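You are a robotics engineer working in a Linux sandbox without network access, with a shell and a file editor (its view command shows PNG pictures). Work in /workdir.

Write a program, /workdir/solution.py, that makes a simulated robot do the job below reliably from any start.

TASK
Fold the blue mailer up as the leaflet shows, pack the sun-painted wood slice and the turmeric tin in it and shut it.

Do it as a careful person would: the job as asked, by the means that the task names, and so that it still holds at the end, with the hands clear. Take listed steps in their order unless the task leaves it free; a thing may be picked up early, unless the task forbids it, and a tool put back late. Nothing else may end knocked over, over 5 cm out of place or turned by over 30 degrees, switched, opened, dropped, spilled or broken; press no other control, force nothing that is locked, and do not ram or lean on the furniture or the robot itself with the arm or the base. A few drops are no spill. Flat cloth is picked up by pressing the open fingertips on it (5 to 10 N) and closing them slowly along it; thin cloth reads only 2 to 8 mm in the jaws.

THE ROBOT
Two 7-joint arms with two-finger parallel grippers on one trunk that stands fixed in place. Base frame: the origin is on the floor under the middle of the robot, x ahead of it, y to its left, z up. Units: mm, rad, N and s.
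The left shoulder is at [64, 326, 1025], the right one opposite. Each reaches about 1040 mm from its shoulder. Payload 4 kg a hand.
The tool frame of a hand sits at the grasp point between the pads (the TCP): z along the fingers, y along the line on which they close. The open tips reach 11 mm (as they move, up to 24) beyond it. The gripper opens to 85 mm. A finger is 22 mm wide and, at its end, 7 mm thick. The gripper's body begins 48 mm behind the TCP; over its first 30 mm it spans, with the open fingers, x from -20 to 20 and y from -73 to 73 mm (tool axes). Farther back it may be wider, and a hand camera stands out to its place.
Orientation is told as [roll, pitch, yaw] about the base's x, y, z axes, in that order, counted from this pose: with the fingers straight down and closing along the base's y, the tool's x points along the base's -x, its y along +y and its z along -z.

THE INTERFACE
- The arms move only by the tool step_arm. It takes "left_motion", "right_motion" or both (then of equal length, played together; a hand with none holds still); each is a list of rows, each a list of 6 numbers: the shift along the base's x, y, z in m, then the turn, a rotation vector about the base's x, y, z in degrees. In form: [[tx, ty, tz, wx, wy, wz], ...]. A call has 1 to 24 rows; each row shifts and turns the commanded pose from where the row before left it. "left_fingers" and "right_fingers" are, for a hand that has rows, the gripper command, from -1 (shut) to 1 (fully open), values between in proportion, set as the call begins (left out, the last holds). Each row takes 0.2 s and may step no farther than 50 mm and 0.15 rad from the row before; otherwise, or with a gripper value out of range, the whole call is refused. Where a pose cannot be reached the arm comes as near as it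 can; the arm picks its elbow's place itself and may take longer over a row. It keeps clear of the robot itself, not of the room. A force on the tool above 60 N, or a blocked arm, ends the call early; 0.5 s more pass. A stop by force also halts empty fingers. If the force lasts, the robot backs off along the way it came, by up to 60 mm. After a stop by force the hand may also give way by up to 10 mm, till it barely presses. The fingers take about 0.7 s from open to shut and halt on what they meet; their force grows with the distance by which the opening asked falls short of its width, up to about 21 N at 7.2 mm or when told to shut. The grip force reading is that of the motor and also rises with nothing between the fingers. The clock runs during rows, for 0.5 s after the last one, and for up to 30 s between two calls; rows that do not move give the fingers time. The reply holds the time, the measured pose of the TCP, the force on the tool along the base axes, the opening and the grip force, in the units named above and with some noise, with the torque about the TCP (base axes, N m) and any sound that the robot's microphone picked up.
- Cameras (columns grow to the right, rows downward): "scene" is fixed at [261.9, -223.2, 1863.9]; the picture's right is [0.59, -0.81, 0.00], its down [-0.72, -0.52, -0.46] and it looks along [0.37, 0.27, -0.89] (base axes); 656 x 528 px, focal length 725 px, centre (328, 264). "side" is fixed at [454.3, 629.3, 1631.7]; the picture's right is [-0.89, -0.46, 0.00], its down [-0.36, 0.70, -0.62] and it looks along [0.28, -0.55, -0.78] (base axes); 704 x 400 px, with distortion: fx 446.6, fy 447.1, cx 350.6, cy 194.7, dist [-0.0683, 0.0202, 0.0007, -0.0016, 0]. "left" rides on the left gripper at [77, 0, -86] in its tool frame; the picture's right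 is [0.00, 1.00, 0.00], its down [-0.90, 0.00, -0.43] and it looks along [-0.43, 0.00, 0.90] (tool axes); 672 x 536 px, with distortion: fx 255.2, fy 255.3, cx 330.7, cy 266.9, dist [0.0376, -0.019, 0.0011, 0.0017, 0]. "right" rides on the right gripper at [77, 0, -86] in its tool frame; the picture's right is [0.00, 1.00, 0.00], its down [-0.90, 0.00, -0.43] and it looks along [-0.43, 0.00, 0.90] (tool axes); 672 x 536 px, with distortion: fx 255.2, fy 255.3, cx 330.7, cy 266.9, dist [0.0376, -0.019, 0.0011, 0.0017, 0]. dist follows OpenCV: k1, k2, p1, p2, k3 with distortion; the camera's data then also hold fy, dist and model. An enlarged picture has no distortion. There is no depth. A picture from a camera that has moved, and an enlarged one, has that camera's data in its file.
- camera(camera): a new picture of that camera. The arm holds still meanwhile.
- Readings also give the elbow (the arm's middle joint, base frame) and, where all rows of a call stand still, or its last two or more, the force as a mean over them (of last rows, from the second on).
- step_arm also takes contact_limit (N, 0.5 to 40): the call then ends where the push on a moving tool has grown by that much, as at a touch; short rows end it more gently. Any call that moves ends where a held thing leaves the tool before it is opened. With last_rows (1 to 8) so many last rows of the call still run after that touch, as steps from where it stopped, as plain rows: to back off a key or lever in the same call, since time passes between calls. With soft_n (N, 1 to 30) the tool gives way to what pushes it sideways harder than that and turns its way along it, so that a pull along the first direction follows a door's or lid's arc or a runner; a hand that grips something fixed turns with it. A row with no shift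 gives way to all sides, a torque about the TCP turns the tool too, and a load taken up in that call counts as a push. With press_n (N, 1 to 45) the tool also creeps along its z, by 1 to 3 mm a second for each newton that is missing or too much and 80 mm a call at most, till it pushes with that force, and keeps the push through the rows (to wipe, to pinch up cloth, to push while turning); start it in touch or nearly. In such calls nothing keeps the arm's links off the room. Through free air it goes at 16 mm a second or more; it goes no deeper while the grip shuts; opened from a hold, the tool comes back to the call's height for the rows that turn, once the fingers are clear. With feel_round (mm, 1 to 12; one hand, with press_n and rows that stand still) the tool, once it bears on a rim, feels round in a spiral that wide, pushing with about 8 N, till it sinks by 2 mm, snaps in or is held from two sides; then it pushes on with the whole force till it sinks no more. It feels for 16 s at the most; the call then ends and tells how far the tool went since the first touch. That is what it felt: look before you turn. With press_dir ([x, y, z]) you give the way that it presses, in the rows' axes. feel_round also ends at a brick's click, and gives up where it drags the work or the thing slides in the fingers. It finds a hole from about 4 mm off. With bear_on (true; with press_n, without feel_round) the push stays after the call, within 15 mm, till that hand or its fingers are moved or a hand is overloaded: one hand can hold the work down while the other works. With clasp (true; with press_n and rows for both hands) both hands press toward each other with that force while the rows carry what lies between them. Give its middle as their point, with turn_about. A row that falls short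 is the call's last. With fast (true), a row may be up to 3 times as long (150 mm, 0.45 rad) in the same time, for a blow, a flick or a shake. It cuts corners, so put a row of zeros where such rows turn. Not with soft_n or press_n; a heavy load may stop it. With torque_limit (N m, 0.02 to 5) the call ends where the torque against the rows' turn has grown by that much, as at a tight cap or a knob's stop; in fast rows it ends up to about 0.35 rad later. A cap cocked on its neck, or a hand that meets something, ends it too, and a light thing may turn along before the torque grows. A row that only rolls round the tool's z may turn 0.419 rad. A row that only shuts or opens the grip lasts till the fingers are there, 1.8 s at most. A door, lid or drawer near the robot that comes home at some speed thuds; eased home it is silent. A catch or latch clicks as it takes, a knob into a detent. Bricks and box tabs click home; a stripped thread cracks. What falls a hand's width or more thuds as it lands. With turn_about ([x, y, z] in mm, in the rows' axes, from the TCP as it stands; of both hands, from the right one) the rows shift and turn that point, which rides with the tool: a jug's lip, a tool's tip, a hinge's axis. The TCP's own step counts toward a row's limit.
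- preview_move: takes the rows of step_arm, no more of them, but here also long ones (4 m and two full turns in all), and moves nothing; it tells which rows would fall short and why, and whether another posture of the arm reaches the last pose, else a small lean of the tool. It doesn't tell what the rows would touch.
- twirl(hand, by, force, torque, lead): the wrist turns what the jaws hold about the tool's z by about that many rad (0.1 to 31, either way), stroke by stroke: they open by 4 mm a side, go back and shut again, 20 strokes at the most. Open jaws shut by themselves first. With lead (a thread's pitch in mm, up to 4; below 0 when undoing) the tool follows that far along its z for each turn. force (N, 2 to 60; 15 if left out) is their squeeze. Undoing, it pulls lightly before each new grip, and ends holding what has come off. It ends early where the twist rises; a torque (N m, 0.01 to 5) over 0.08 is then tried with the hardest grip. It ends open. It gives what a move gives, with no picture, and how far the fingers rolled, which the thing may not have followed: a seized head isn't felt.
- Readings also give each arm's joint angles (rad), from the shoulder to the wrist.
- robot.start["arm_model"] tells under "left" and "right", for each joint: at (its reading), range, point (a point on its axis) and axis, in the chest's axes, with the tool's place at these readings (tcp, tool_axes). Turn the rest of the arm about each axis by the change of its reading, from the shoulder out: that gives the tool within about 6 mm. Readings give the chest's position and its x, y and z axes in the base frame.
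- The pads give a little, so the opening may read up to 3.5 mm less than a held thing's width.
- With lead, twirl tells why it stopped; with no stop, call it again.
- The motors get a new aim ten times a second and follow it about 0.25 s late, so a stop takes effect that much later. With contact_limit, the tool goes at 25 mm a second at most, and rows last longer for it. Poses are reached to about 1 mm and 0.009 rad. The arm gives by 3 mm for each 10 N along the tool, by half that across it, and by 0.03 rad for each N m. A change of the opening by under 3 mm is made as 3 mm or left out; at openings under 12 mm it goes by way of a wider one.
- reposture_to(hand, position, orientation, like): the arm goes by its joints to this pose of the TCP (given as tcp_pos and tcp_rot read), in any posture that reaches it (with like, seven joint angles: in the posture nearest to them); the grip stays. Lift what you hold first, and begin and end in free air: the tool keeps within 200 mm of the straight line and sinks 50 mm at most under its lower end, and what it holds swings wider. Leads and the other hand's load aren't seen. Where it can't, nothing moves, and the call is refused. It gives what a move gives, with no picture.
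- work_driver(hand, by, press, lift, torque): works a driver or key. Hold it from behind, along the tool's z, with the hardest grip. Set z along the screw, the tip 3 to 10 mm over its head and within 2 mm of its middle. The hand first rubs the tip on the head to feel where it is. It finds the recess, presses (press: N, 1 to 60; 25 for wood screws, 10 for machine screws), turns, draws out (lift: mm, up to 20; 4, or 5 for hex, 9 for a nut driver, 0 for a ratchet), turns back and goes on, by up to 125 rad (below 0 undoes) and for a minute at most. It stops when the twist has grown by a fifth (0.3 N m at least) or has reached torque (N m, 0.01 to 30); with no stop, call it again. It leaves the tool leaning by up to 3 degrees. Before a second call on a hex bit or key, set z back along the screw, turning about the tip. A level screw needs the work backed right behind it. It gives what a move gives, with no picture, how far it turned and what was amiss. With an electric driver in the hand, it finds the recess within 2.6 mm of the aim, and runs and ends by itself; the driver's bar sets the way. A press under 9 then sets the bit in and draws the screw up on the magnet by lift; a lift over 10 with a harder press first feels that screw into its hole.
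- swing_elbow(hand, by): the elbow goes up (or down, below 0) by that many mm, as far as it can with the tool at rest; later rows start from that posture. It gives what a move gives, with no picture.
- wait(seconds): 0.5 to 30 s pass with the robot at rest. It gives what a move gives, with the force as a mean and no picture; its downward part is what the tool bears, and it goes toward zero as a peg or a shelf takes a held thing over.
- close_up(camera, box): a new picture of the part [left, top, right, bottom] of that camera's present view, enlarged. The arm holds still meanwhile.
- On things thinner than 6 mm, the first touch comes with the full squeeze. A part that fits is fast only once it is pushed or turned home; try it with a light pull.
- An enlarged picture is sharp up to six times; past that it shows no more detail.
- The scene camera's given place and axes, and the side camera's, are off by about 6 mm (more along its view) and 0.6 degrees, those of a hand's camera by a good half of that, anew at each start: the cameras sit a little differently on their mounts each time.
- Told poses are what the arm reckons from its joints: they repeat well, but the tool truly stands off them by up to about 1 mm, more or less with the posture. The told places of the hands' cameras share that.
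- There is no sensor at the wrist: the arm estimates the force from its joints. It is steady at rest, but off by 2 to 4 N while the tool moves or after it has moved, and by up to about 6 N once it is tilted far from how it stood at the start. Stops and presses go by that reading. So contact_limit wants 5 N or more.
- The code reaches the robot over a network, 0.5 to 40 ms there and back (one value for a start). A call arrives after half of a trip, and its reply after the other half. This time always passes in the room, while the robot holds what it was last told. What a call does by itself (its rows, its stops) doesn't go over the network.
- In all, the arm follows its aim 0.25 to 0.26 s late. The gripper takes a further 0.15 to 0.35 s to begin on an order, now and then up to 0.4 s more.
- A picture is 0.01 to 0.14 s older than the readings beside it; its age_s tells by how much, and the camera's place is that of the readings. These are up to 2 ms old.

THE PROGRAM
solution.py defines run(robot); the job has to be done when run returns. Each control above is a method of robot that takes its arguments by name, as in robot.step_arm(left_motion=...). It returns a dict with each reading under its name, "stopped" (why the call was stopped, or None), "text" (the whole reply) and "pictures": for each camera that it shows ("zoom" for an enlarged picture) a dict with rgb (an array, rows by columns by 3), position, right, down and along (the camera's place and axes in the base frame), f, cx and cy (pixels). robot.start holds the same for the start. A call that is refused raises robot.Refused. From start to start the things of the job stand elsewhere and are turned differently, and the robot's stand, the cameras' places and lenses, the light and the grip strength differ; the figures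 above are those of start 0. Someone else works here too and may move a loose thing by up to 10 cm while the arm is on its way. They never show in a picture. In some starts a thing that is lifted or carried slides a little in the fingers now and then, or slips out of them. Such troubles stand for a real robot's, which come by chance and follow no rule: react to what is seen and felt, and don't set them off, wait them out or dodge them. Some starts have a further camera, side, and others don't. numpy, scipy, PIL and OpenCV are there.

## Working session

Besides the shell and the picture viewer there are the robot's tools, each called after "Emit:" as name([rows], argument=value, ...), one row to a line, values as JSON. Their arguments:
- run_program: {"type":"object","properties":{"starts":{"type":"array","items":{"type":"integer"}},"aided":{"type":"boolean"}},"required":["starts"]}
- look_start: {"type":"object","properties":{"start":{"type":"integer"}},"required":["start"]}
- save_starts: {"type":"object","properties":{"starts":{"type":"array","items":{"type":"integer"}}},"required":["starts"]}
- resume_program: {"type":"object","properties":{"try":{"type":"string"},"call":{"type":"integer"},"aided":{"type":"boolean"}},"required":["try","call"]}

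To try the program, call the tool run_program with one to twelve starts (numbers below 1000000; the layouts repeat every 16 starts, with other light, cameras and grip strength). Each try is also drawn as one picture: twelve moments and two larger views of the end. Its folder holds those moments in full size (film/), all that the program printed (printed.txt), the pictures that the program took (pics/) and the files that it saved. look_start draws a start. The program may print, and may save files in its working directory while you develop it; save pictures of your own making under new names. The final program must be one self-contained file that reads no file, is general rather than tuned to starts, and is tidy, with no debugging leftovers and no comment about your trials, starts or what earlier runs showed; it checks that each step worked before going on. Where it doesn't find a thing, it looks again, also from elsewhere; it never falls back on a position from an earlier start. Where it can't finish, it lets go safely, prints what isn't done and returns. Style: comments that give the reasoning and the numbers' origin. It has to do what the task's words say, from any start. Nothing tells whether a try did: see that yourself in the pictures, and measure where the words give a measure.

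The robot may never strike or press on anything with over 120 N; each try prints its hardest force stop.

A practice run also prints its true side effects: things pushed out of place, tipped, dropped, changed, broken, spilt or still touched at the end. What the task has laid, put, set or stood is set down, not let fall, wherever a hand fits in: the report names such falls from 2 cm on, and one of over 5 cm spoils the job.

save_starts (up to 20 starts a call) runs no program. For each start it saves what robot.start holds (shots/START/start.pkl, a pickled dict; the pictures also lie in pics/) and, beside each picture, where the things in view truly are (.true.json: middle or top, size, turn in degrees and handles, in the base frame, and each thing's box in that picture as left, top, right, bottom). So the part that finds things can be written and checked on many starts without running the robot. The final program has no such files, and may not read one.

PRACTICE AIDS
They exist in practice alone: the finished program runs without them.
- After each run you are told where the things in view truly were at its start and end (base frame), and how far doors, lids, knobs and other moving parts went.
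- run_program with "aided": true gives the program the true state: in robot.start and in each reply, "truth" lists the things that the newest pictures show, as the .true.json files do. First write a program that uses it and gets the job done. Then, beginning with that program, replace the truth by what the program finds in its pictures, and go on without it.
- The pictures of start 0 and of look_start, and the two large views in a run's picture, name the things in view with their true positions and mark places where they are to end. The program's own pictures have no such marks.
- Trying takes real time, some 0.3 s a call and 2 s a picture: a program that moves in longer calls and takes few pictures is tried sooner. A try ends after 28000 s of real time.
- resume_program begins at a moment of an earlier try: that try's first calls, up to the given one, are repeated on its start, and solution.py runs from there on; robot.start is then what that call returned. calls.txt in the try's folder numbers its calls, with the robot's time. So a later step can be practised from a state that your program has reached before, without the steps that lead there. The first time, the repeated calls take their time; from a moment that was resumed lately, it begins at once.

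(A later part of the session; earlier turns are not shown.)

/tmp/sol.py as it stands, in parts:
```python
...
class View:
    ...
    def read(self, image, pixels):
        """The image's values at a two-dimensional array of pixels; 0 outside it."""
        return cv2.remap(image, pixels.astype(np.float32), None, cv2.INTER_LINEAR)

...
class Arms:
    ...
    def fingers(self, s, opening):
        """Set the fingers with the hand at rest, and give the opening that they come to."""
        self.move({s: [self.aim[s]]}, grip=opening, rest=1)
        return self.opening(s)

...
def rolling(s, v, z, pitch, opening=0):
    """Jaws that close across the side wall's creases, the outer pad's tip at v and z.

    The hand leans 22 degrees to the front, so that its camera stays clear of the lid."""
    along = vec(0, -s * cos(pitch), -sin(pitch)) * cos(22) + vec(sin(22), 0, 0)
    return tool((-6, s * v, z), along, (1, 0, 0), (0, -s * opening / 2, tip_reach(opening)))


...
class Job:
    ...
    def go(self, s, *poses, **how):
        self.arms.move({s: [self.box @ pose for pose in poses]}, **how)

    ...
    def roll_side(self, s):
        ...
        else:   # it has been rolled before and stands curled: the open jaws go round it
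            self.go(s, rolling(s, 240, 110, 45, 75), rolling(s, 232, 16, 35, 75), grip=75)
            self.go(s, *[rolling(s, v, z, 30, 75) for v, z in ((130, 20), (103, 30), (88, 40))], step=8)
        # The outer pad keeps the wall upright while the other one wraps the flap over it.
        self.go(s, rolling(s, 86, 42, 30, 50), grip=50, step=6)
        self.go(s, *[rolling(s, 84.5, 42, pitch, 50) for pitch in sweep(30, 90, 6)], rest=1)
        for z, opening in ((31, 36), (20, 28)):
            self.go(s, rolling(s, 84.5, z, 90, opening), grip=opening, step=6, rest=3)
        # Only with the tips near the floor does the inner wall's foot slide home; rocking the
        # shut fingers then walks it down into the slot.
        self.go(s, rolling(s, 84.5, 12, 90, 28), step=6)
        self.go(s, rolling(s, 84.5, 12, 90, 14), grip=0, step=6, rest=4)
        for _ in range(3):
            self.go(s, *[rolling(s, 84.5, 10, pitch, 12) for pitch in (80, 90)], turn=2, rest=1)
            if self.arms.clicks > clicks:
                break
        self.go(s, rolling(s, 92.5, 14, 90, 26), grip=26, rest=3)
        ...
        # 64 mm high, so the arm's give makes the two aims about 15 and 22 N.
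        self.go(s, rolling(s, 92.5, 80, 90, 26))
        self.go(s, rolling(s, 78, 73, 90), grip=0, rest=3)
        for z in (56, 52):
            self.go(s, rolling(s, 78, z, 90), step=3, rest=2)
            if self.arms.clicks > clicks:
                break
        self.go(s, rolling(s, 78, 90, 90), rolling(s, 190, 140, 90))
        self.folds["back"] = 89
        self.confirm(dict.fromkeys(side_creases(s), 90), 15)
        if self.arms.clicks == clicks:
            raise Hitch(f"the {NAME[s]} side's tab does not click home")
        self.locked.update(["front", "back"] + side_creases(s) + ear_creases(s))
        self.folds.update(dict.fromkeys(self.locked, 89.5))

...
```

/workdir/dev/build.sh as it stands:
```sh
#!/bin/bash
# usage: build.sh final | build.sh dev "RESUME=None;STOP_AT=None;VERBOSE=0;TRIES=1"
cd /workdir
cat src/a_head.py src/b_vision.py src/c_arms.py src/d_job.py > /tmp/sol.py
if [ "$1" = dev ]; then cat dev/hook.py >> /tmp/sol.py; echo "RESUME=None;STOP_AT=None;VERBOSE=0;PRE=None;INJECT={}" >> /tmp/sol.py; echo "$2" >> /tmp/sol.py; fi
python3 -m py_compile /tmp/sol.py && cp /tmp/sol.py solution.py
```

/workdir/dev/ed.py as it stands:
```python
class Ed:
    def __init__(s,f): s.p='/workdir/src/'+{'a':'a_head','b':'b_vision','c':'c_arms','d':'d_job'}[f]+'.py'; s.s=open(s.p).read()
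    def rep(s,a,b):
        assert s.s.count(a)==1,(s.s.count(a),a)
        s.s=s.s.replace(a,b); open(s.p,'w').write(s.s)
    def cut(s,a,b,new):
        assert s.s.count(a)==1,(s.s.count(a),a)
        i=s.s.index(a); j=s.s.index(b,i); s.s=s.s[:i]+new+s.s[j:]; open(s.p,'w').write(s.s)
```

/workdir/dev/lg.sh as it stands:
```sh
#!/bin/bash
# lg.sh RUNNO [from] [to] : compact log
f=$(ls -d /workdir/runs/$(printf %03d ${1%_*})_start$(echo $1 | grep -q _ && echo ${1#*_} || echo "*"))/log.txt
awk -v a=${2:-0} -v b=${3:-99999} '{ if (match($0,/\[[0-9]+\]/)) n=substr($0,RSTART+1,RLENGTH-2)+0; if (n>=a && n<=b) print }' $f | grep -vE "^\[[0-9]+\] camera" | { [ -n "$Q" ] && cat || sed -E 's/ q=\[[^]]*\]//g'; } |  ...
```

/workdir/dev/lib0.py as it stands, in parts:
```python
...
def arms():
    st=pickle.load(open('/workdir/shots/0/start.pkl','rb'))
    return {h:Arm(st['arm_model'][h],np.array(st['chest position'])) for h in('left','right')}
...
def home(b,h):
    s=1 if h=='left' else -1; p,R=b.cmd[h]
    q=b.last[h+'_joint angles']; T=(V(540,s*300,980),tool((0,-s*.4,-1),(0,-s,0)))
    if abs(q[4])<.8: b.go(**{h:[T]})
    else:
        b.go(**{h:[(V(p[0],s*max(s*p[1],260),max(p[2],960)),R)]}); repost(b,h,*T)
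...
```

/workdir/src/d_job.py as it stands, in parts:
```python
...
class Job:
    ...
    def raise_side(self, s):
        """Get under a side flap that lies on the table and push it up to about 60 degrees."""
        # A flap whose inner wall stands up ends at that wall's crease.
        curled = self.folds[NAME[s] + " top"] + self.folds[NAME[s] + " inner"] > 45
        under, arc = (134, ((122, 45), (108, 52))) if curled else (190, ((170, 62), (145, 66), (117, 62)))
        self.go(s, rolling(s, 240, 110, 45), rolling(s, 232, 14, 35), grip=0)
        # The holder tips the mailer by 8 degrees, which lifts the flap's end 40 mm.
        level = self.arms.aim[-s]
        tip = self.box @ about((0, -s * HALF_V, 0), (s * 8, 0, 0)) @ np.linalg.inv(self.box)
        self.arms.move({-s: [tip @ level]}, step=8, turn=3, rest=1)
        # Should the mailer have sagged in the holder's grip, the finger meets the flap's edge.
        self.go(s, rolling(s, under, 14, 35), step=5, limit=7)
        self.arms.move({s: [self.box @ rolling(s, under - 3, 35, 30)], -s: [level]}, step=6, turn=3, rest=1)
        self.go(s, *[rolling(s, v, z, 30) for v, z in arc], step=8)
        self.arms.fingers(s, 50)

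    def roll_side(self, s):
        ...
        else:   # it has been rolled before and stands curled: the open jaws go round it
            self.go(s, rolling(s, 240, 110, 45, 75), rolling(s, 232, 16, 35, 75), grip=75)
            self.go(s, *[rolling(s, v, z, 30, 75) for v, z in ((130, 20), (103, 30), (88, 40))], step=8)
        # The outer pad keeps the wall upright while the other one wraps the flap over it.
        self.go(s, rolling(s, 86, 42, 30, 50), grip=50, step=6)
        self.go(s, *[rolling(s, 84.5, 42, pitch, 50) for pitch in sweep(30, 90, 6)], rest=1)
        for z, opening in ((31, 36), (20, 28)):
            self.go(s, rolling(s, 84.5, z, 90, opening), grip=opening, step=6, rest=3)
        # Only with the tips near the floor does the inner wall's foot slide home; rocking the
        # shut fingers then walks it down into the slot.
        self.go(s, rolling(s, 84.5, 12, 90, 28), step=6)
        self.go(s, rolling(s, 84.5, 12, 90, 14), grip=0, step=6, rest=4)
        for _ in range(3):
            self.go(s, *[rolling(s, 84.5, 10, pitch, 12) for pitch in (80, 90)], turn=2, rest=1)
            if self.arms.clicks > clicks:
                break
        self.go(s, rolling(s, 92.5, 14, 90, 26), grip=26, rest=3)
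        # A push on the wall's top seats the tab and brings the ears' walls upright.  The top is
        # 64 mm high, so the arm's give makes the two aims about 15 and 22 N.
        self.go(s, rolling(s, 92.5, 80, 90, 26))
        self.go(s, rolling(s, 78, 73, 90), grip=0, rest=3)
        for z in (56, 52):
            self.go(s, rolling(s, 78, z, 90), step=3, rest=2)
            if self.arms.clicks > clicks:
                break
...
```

```bash
cd /workdir && W=150 dev/lg.sh 39_14 200 262 | grep -E "raise_side|roll_side" | sed -E 's/box=5[78][0-9],-?[0-9],-?[01] //' | tail -22
```

```text
[212] roll_side:1129 r d=[0.1 -0.2 1.7] F=[2 1 -1] w=26.4 | 
[213] roll_side:1130 r d=[-0.1 -0.1 0.8] F=[2 1 0] w=0.0 | 
[214] roll_side:1132 r d=[0.6 1.1 8.6] F=[-1 1 14] w=0.0 | rt=92 ri=88 
[215] roll_side:1135 r d=[-0.4 -0.4 1.4] F=[1 2 1] w=0.0 | 
[239] raise_side:1092 l d=[0.5 -0.7 -0.3] F=[1 1 1] w=0.0 | 
[240] raise_side:1096 r d=[0.3 -0.6 -0.1] F=[-1 2 -2] w=2.8 | box=581,-1,0,tilt8 
[241] raise_side:1097 l d=[-0.5 0.1 -0.6] F=[-1 2 3] w=0.0 | box=582,-1,0,tilt8 
[242] raise_side:1098 l d=[-0.1 -0.3 -0.5] F=[1 1 -1] w=0.0 r d=[0.5 -0.4 0.3] F=[-2 -1 3] w=2.8 | lo=18 lt=7 li=6 
[243] raise_side:1099 l d=[-0.5 0.4 -0.4] F=[1 2 0] w=0.0 | lo=65 lt=3 li=2 
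[244] raise_side:1100 l d=[-0.3 0.1 -0.] F=[1 3 1] w=50.4 | lo=77 
[245] roll_side:1114 l d=[0.8 1. 0.2] F=[1 6 2] w=51.6 | lo=90 lt=33 li=11 
[246] roll_side:1115 l d=[-1. -0.2 0.8] F=[1 0 6] w=50.4 | lt=99 li=17 
[247] roll_side:1117 l d=[-0.6 0.4 0.] F=[1 0 6] w=35.2 | li=41 
[248] roll_side:1117 l d=[-0.6 -0.6 -0.7] F=[2 -1 3] w=29.2 | li=57 
[249] roll_side:1120 l d=[-0.1 0. 1.4] F=[2 -1 6] w=28.0 | lbe=91 li=60 
[250] roll_side:1121 l d=[-0. 2.5 1.7] F=[0 1 6] w=9.6 | lt=71 li=109 
[251] roll_side:1123 l d=[-0.4 1.5 2.4] F=[2 2 7] w=9.6 | lt=81 li=100 heard: click
[252] roll_side:1126 l d=[-0.6 -0.6 0.] F=[1 0 2] w=26.4 | 
[253] roll_side:1129 l d=[-0.4 -0.7 0.4] F=[1 -1 2] w=26.4 | 
[254] roll_side:1130 l d=[-0.8 -0.5 -0.4] F=[0 0 3] w=0.0 | 
[255] roll_side:1132 l d=[-0.7 -1.8 8.5] F=[-1 2 16] w=0.0 | lt=94 li=85 
[256] roll_side:1135 l d=[-1. -0.3 0.3] F=[1 -1 1] w=0.0 | back=89 
```

```bash
cd /workdir && cat > /tmp/e.py <<'E'
exec(open('/workdir/dev/ed.py').read())
d=Ed('d')
d.cut('''        # Only with the tips near the floor''','''        self.folds["back"] = 89''','''        # Only with the tips near the floor does the inner wall's foot slide home.
        self.go(s, rolling(s, 84.5, 12, 90, 28), step=6)
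        self.go(s, rolling(s, 84.5, 12, 90, 14), grip=0, step=6, rest=4)
        # Rocking the shut fingers walks the tab down into its slot; stroking down drags it there.
        for stroke in (False, True, True, True):
            if stroke:
                self.arms.fingers(s, 14)
                self.go(s, rolling(s, 85.5, 32, 90, 14), step=6)
                self.arms.fingers(s, 0)
                self.go(s, rolling(s, 85.5, 10, 90, 12), step=3)
            self.go(s, *[rolling(s, 84.5, 10, pitch, 12) for pitch in (80, 90)], turn=2, rest=1)
            if self.arms.clicks > clicks:
                break
        self.go(s, rolling(s, 92.5, 14, 90, 26), grip=26, rest=3)
        # A push of 15 N on the wall's top, 64 mm up, levels it and brings the ears' walls upright.
        self.go(s, rolling(s, 92.5, 80, 90, 26))
        self.go(s, rolling(s, 78, 73, 90), grip=0, rest=3)
        self.go(s, rolling(s, 78, 56, 90), step=3, rest=2)
        self.go(s, rolling(s, 78, 90, 90), rolling(s, 190, 140, 90))
''')
E
python3 /tmp/e.py; dev/build.sh dev "TRIES=1;RESUME=('039_start15',278,220);PRE='job.look(unsure=side_creases(LEFT))';STOP_AT='packing the wood slice'"
```

```text
(no output)
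```

Emit:
resume_program(try="039_start15", call=278, aided=true)

```text
start 15: the program ran to its end; ended at 556 s after 63 calls; force stops 0; side effects: none; picture: runs/042_start15/film.png
truly, at the start (base frame, mm): blue mailer middle [633.0, -19.0, 741.0], turned -83.0 degrees; sun-painted wood slice middle [713.0, 345.0, 748.0], turned -82.0 degrees; blue mailer inside top [637.0, -18.0, 743.0], turned -83.0 degrees; turmeric tin middle [657.0, -342.0, 748.0], turned -128.0 degrees; blue mailer left inner wall middle [611.0, 158.0, 741.0], turned to -0.0 degrees (shut 90.0, open 0.0); blue mailer left front ear middle [541.0, 73.0, 741.0], turned to -0.0 degrees (shut 90.0, open 0.0); blue mailer left wall top middle [615.0, 126.0, 741.0], turned to -0.0 degrees (shut 90.0, open 0.0); blue mailer left outer wall middle [619.0, 94.0, 741.0], turned to -0.0 degrees (shut 90.0, open 0.0); blue mailer right front ear middle [567.0, -130.0, 741.0], turned to -0.0 degrees (shut 90.0, open 0.0); blue mailer left back ear middle [699.0, 93.0, 741.0], turned to 0.0 degrees (shut 90.0, open 0.0); blue mailer right inner wall middle [655.0, -195.0, 741.0], turned to -0.0 degrees (shut 90.0, open 0.0); blue mailer front wall middle [553.0, -29.0, 741.0], turned to 0.0 degrees (shut 90.0, open 0.0); blue mailer right wall top middle [651.0, -163.0, 741.0], turned to -0.0 degrees (shut 90.0, open 0.0); blue mailer right outer wall middle [647.0, -131.0, 741.0], turned to -0.0 degrees (shut 90.0, open 0.0); blue mailer back wall middle [714.0, -8.0, 741.0], turned to -0.0 degrees (shut 90.0, open 0.0); blue mailer left lid wing middle [781.0, 94.0, 741.0], turned to 0.0 degrees (shut 90.0, open 0.0)
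truly, at the end (base frame, mm): blue mailer middle [580.0, 1.0, 741.0], turned -90.0 degrees; sun-painted wood slice middle [713.0, 345.0, 748.0], turned -82.0 degrees; blue mailer inside top [584.0, 1.0, 743.0], turned -90.0 degrees; turmeric tin middle [744.0, -371.0, 748.0], turned -130.0 degrees; blue mailer left lid wing middle [632.0, 95.0, 851.0], turned to 0.2 degrees (shut 90.0, open 0.0); blue mailer right lid wing middle [632.0, -92.0, 851.0], turned to 1.1 degrees (shut 90.0, open 0.0); blue mailer left wall top middle [579.0, 130.0, 784.0], turned to 34.3 degrees (shut 90.0, open 0.0); blue mailer left inner wall middle [579.0, 105.0, 799.0], turned to 79.3 degrees (shut 90.0, open 0.0); blue mailer right wall top middle [580.0, -79.0, 800.0], turned to 93.6 degrees (shut 90.0, open 0.0); blue mailer left outer wall middle [579.0, 107.0, 761.0], turned to 41.0 degrees (shut 90.0, open 0.0); blue mailer right outer wall middle [580.0, -82.0, 771.0], turned to 89.5 degrees (shut 90.0, open 0.0); blue mailer left front ear middle [550.0, 81.0, 770.0], turned to 89.5 degrees (shut 90.0, open 0.0); blue mailer right inner wall middle [580.0, -75.0, 771.0], turned to 85.7 degrees (shut 90.0, open 0.0); blue mailer tuck flap middle [633.0, 2.0, 926.0], turned to -0.0 degrees (shut 90.0, open 0.0); blue mailer left back ear middle [609.0, 81.0, 770.0], turned to 89.5 degrees (shut 90.0, open 0.0); blue mailer right back ear middle [610.0, -79.0, 770.0], turned to 89.4 degrees (shut 90.0, open 0.0)
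truly, parts that move: blue mailer left inner wall turns from 90 (shut) to 0 (open) degrees: -0 at the start, -0 to 138.9 on the way, 79.3 at the end; blue mailer left front ear turns from 90 (shut) to 0 (open) degrees: -0 at the start, -0 to 90.3 on the way, 89.5 at the end; blue mailer left wall top turns from 90 (shut) to 0 (open) degrees: -0 at the start, -0 to 61 on the way, 34.3 at the end; blue mailer left outer wall turns from 90 (shut) to 0 (open) degrees: -0 at the start, -0 to 90.6 on the way, 41 at the end; blue mailer right front ear turns from 90 (shut) to 0 (open) degrees: -0 at the start, -0 to 89.4 on the way, 89.4 at the end; blue mailer left back ear turns from 90 (shut) to 0 (open) degrees: 0 at the start, 0 to 90.1 on the way, 89.5 at the end; blue mailer right inner wall turns from 90 (shut) to 0 (open) degrees: -0 at the start, -0 to 85.7 on the way, 85.7 at the end; blue mailer front wall turns from 90 (shut) to 0 (open) degrees: 0 at the start, 0 to 90.1 on the way, 90.1 at the end
While rolling the left side: the left outer crease rests at 39 degrees.
Not done: rolling the left side.
```

```bash
cd /workdir && W=150 dev/lg.sh 42_15 304 360 | grep -vE "stand_by|straighten|pinch|withdraw" | sed -E 's/box=5[78][0-9],-?[0-9],-?[01] //' | head -60
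```

```text
[304] roll_side:1122 l d=[-0.4 -0.5 1.7] F=[1 -1 4] w=27.9 | lo=90 lt=15 li=139 
[305] roll_side:1124 l d=[-0.6 -0.3 2.1] F=[2 -1 2] w=27.9 | lt=19 li=137 
[306] roll_side:1125 l d=[-0.6 1. -0.8] F=[3 1 0] w=9.1 | lt=58 li=122 
[307] roll_side:1133 l d=[-0.7 0.4 0.8] F=[1 0 3] w=9.1 | lt=60 li=119 
[308] roll_side:1129 l d=[-1.2 -0. -0.3] F=[1 0 0] w=14.4 | lt=54 li=122 
[309] roll_side:1130 l d=[-0.6 -0.1 0.] F=[0 -1 -1] w=14.4 | lt=47 li=124 
[310] roll_side:1131 l d=[-0.6 0.1 -0.2] F=[0 0 0] w=9.1 | lt=55 
[311] roll_side:1132 l d=[-0.4 -1. 20.2] F=[-9 5 33] w=9.1 | lt=60 li=120 
[312] roll_side:1133 l d=[0.3 -0. 18.1] F=[-6 7 31] w=9.1 | 
[313] roll_side:1129 l d=[0.5 -0.5 17.7] F=[0 -1 1] w=14.1 | lt=51 li=122 
[314] roll_side:1130 l d=[-0.6 0.1 0.5] F=[0 -2 -1] w=14.4 | box=580,2,1,tilt1 lt=48 li=124 
[315] roll_side:1131 l d=[-0.4 0.5 0.3] F=[1 1 0] w=9.1 | lt=57 li=122 
[316] roll_side:1132 l d=[-0.5 -0.9 20.3] F=[-9 7 30] w=9.1 | lt=60 li=120 
[317] roll_side:1133 l d=[0.3 -0.2 19.1] F=[-5 6 28] w=9.1 | 
[318] roll_side:1129 l d=[0.8 -0.4 19.] F=[0 0 1] w=14.1 | lt=50 li=122 
[319] roll_side:1130 l d=[-1.2 0.1 1.8] F=[0 -2 -1] w=14.4 | lt=47 li=124 
[320] roll_side:1131 l d=[-1. 0.2 1.5] F=[1 0 1] w=9.1 | lt=54 
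[321] roll_side:1132 l d=[-0.7 -0.8 21.9] F=[-9 7 33] w=9.1 | lt=60 li=120 
[322] roll_side:1133 l d=[-0.3 -0.2 20.2] F=[-8 6 28] w=9.1 | 
[323] roll_side:1136 l d=[-0.5 -0.1 1.5] F=[2 -1 0] w=26.0 | lt=49 
[324] roll_side:1138 l d=[-0.8 0.7 1.9] F=[2 1 -1] w=26.0 | box=580,1,0,tilt1 lo=52 lt=33 li=80 
[325] roll_side:1139 l d=[-0.8 0.3 1.8] F=[0 1 0] w=0.0 | box=580,1,0,tilt1 lo=40 li=83 
[326] roll_side:1140 l d=[-0.6 -0.3 8.7] F=[-2 2 13] w=0.0 | lt=35 li=90 
[327] roll_side:1141 l d=[-1. 0.1 1.5] F=[1 2 1] w=0.0 | li=79 
[333] FIT q=0.62 [578.9 0.5 740.5] 0.3 err=[-1.1 -0.5] 0.3 lfe=84(90) lbe=83(90) lo=86(41) lt=90 li=90(79)
[333] FIT q=0.78 [578.9 0.5 740.5] 0.3 err=[-1.1 -0.5] 0.3 lfe=84(90) lbe=83(90) lo=39 lt=92 li=90(79)
[333] FIT q=0.62 [578.9 0.5 740.5] 0.3 err=[-1.1 -0.5] 0.3 lfe=84(90) lbe=83(90) lo=86(41) lt=90 li=90(79)
[333] FIT q=0.77 [578.9 0.5 740.5] 0.3 err=[-1.1 -0.5] 0.3 lfe=84(90) lbe=83(90) lo=39 lt=92 li=90(79)
END real=474
```

```bash
cd /workdir && cat > /tmp/e.py <<'E'
exec(open('/workdir/dev/ed.py').read())
d=Ed('d')
d.cut('''        # Only with the tips near the floor''','''        self.go(s, rolling(s, 92.5, 14, 90, 26), grip=26, rest=3)''','''        # Only with the tips near the floor does the inner wall's foot slide home; rocking the
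        # shut fingers then walks it down into the slot, by about 3 degrees of the top a time.
        self.go(s, rolling(s, 84.5, 12, 90, 28), step=6)
        self.go(s, rolling(s, 84.5, 12, 90, 14), grip=0, step=6, rest=4)
        for _ in range(7):
            self.go(s, *[rolling(s, 84.5, 10, pitch, 12) for pitch in (80, 90)], turn=2, rest=1)
            if self.arms.clicks > clicks:
                break
''')
d.cut('''        """Get under a side flap that lies''','''        self.go(s, rolling(s, 240, 110, 45), rolling''','''        """Get under a flat side flap and push it up to about 70 degrees."""
''')
d.rep('rolling(s, under, 14, 35)','rolling(s, 190, 14, 35)')
d.rep('rolling(s, under - 3, 35, 30)','rolling(s, 187, 35, 30)')
d.rep('for v, z in arc]','for v, z in ((170, 62), (145, 66), (117, 62))]')
E
python3 /tmp/e.py; for s in 12 13 14 15 16 17 18 19; do W=400 dev/lg.sh 39_$s 0 999 | grep -E "roll_side:11(21|23|32)" | sed -E 's/.*roll_side:11(..) (.).*F=\[[^ ]* [^ ]* ([^ ]*)\].*\| box=[^ ]*/\2\1 F\3/; s/ (l|r)(fe|be|i)=[-0-9]+//g; s/heard: //;s/ back=[0-9]+//' | tr '\n' ';'; echo; done; for s in 12 13 14 15 16 17 18 19; do grep -A1 "shut:11[78][0-9] r" runs/039_start$s/log.txt | grep -oE "(lid|tuck)=[0-9]+" | tr '\n' ' '; grep FIT runs/039_start$s/log.txt | tail -1 | grep -oE "(lid|tuck)=[0-9()]+" | tr '\n' ' '; grep -h "pinch:959 l" runs/039_start$s/log.txt | head -1 | grep -oE "q=.*"; done
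```

```text
r21 F7 rt=71 ;r23 F10 rt=78 ;r23 F8 rt=82 click;r32 F17 rt=94 ;l21 F6 lt=72 ;l23 F6 lt=81 click;l32 F15 lt=93 ;
r21 F8 rt=71 ;r23 F9 rt=78 ;r23 F7 rt=82 click;r32 F16 rt=94 ;l21 F7 lt=71 ;l23 F9 lt=79 ;l23 F7 lt=82 click;l32 F16 lt=94 ;
r21 F2 rt=71 ;r23 F5 rt=77 ;r23 F2 rt=82 click;r32 F14 rt=92 ;l21 F6 lt=71 ;l23 F7 lt=81 click;l32 F16 lt=94 ;
r21 F7 rt=72 ;r23 F8 rt=79 ;r23 F8 rt=81 click;r32 F19 rt=94 ;l21 F0 ;l23 F3 ;l23 F2 ;l23 F2 ;l32 F1 ;l32 F4 ;l21 F0 ;l23 F3 ;l23 F3 ;l23 F2 ;l32 F1 ;l32 F2 ;l21 F0 ;l23 F4 ;l23 F1 ;l23 F0 ;l32 F0 ;l32 F1 ;
r21 F6 rt=71 ;r23 F8 rt=78 ;r23 F8 rt=82 click;r32 F16 rt=91 ;l21 F6 lt=72 ;l23 F7 lt=82 click;l32 F16 lt=94 ;
r21 F4 rt=71 ;r23 F7 rt=79 ;r23 F6 rt=81 click;r32 F14 rt=92 ;l21 F4 lt=71 ;l23 F6 lt=79 ;l23 F6 lt=82 click;l32 F14 lt=92 ;
r21 F3 rt=71 ;r23 F4 rt=78 ;r23 F2 rt=81 click;r32 F13 rt=86 ;l21 F3 lt=72 ;l23 F5 lt=80 click;l32 F10 lt=89 ;
r21 F2 rt=80 ;r23 F4 rt=82 click;r32 F16 rt=93 ;l21 F5 lt=71 ;l23 F6 lt=78 ;l23 F6 lt=81 click;l32 F16 lt=94 ;
lid=52 tuck=108 lid=66 tuck=104 lid=92 tuck=88 lid=87 tuck=88 q=[ 0.8 -0.5  1.5  0.8] | box=585,-2,26,tilt16 
lid=50 tuck=109 lid=66 tuck=105 lid=91 tuck=88 lid=84 tuck=90 q=[ 0.8 -0.5  1.5  0.8] | box=585,-2,26,tilt16 
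lid=50 tuck=109 lid=66 tuck=104 lid=91 tuck=88 lid=87 tuck=88 q=[ 0.8 -0.5  1.5  0.8] | box=584,-1,26,tilt15 
q=[ 0.8 -0.5  1.5  0.8] | box=584,0,27,tilt15 
lid=50 tuck=105 lid=64 lid=92 tuck=88 lid=87 tuck=88 q=[ 0.8 -0.5  1.5  0.8] | box=587,-1,26,tilt16 
lid=51 tuck=107 lid=67 tuck=104 lid=92 tuck=88 lid=87 tuck=88 q=[ 0.8 -0.5  1.5  0.8] | box=584,0,26,tilt15 
lid=50 tuck=110 lid=66 tuck=104 lid=92 tuck=88 lid=87 tuck=88 q=[ 0.8 -0.5  1.5  0.8] | box=585,0,26,tilt16 
lid=51 tuck=109 lid=67 tuck=104 lid=91 tuck=88 lid=87 tuck=88 q=[ 0.8 -0.5  1.5  0.8] | box=584,-1,26,tilt15 
```

```bash
cd /workdir && dev/build.sh dev "TRIES=3;INJECT={'front wall':(0.5,14,32),'back wall':(0.6,5,26),' ear':(0.15,3,12),'rolling':(0.4,6,22),'packing':(0.25,8,17),'tuck':(0.4,9,17),'wing':(0.3,2,14),'shutting':(0.6,7,14)}"
```

```text
(no output)
```

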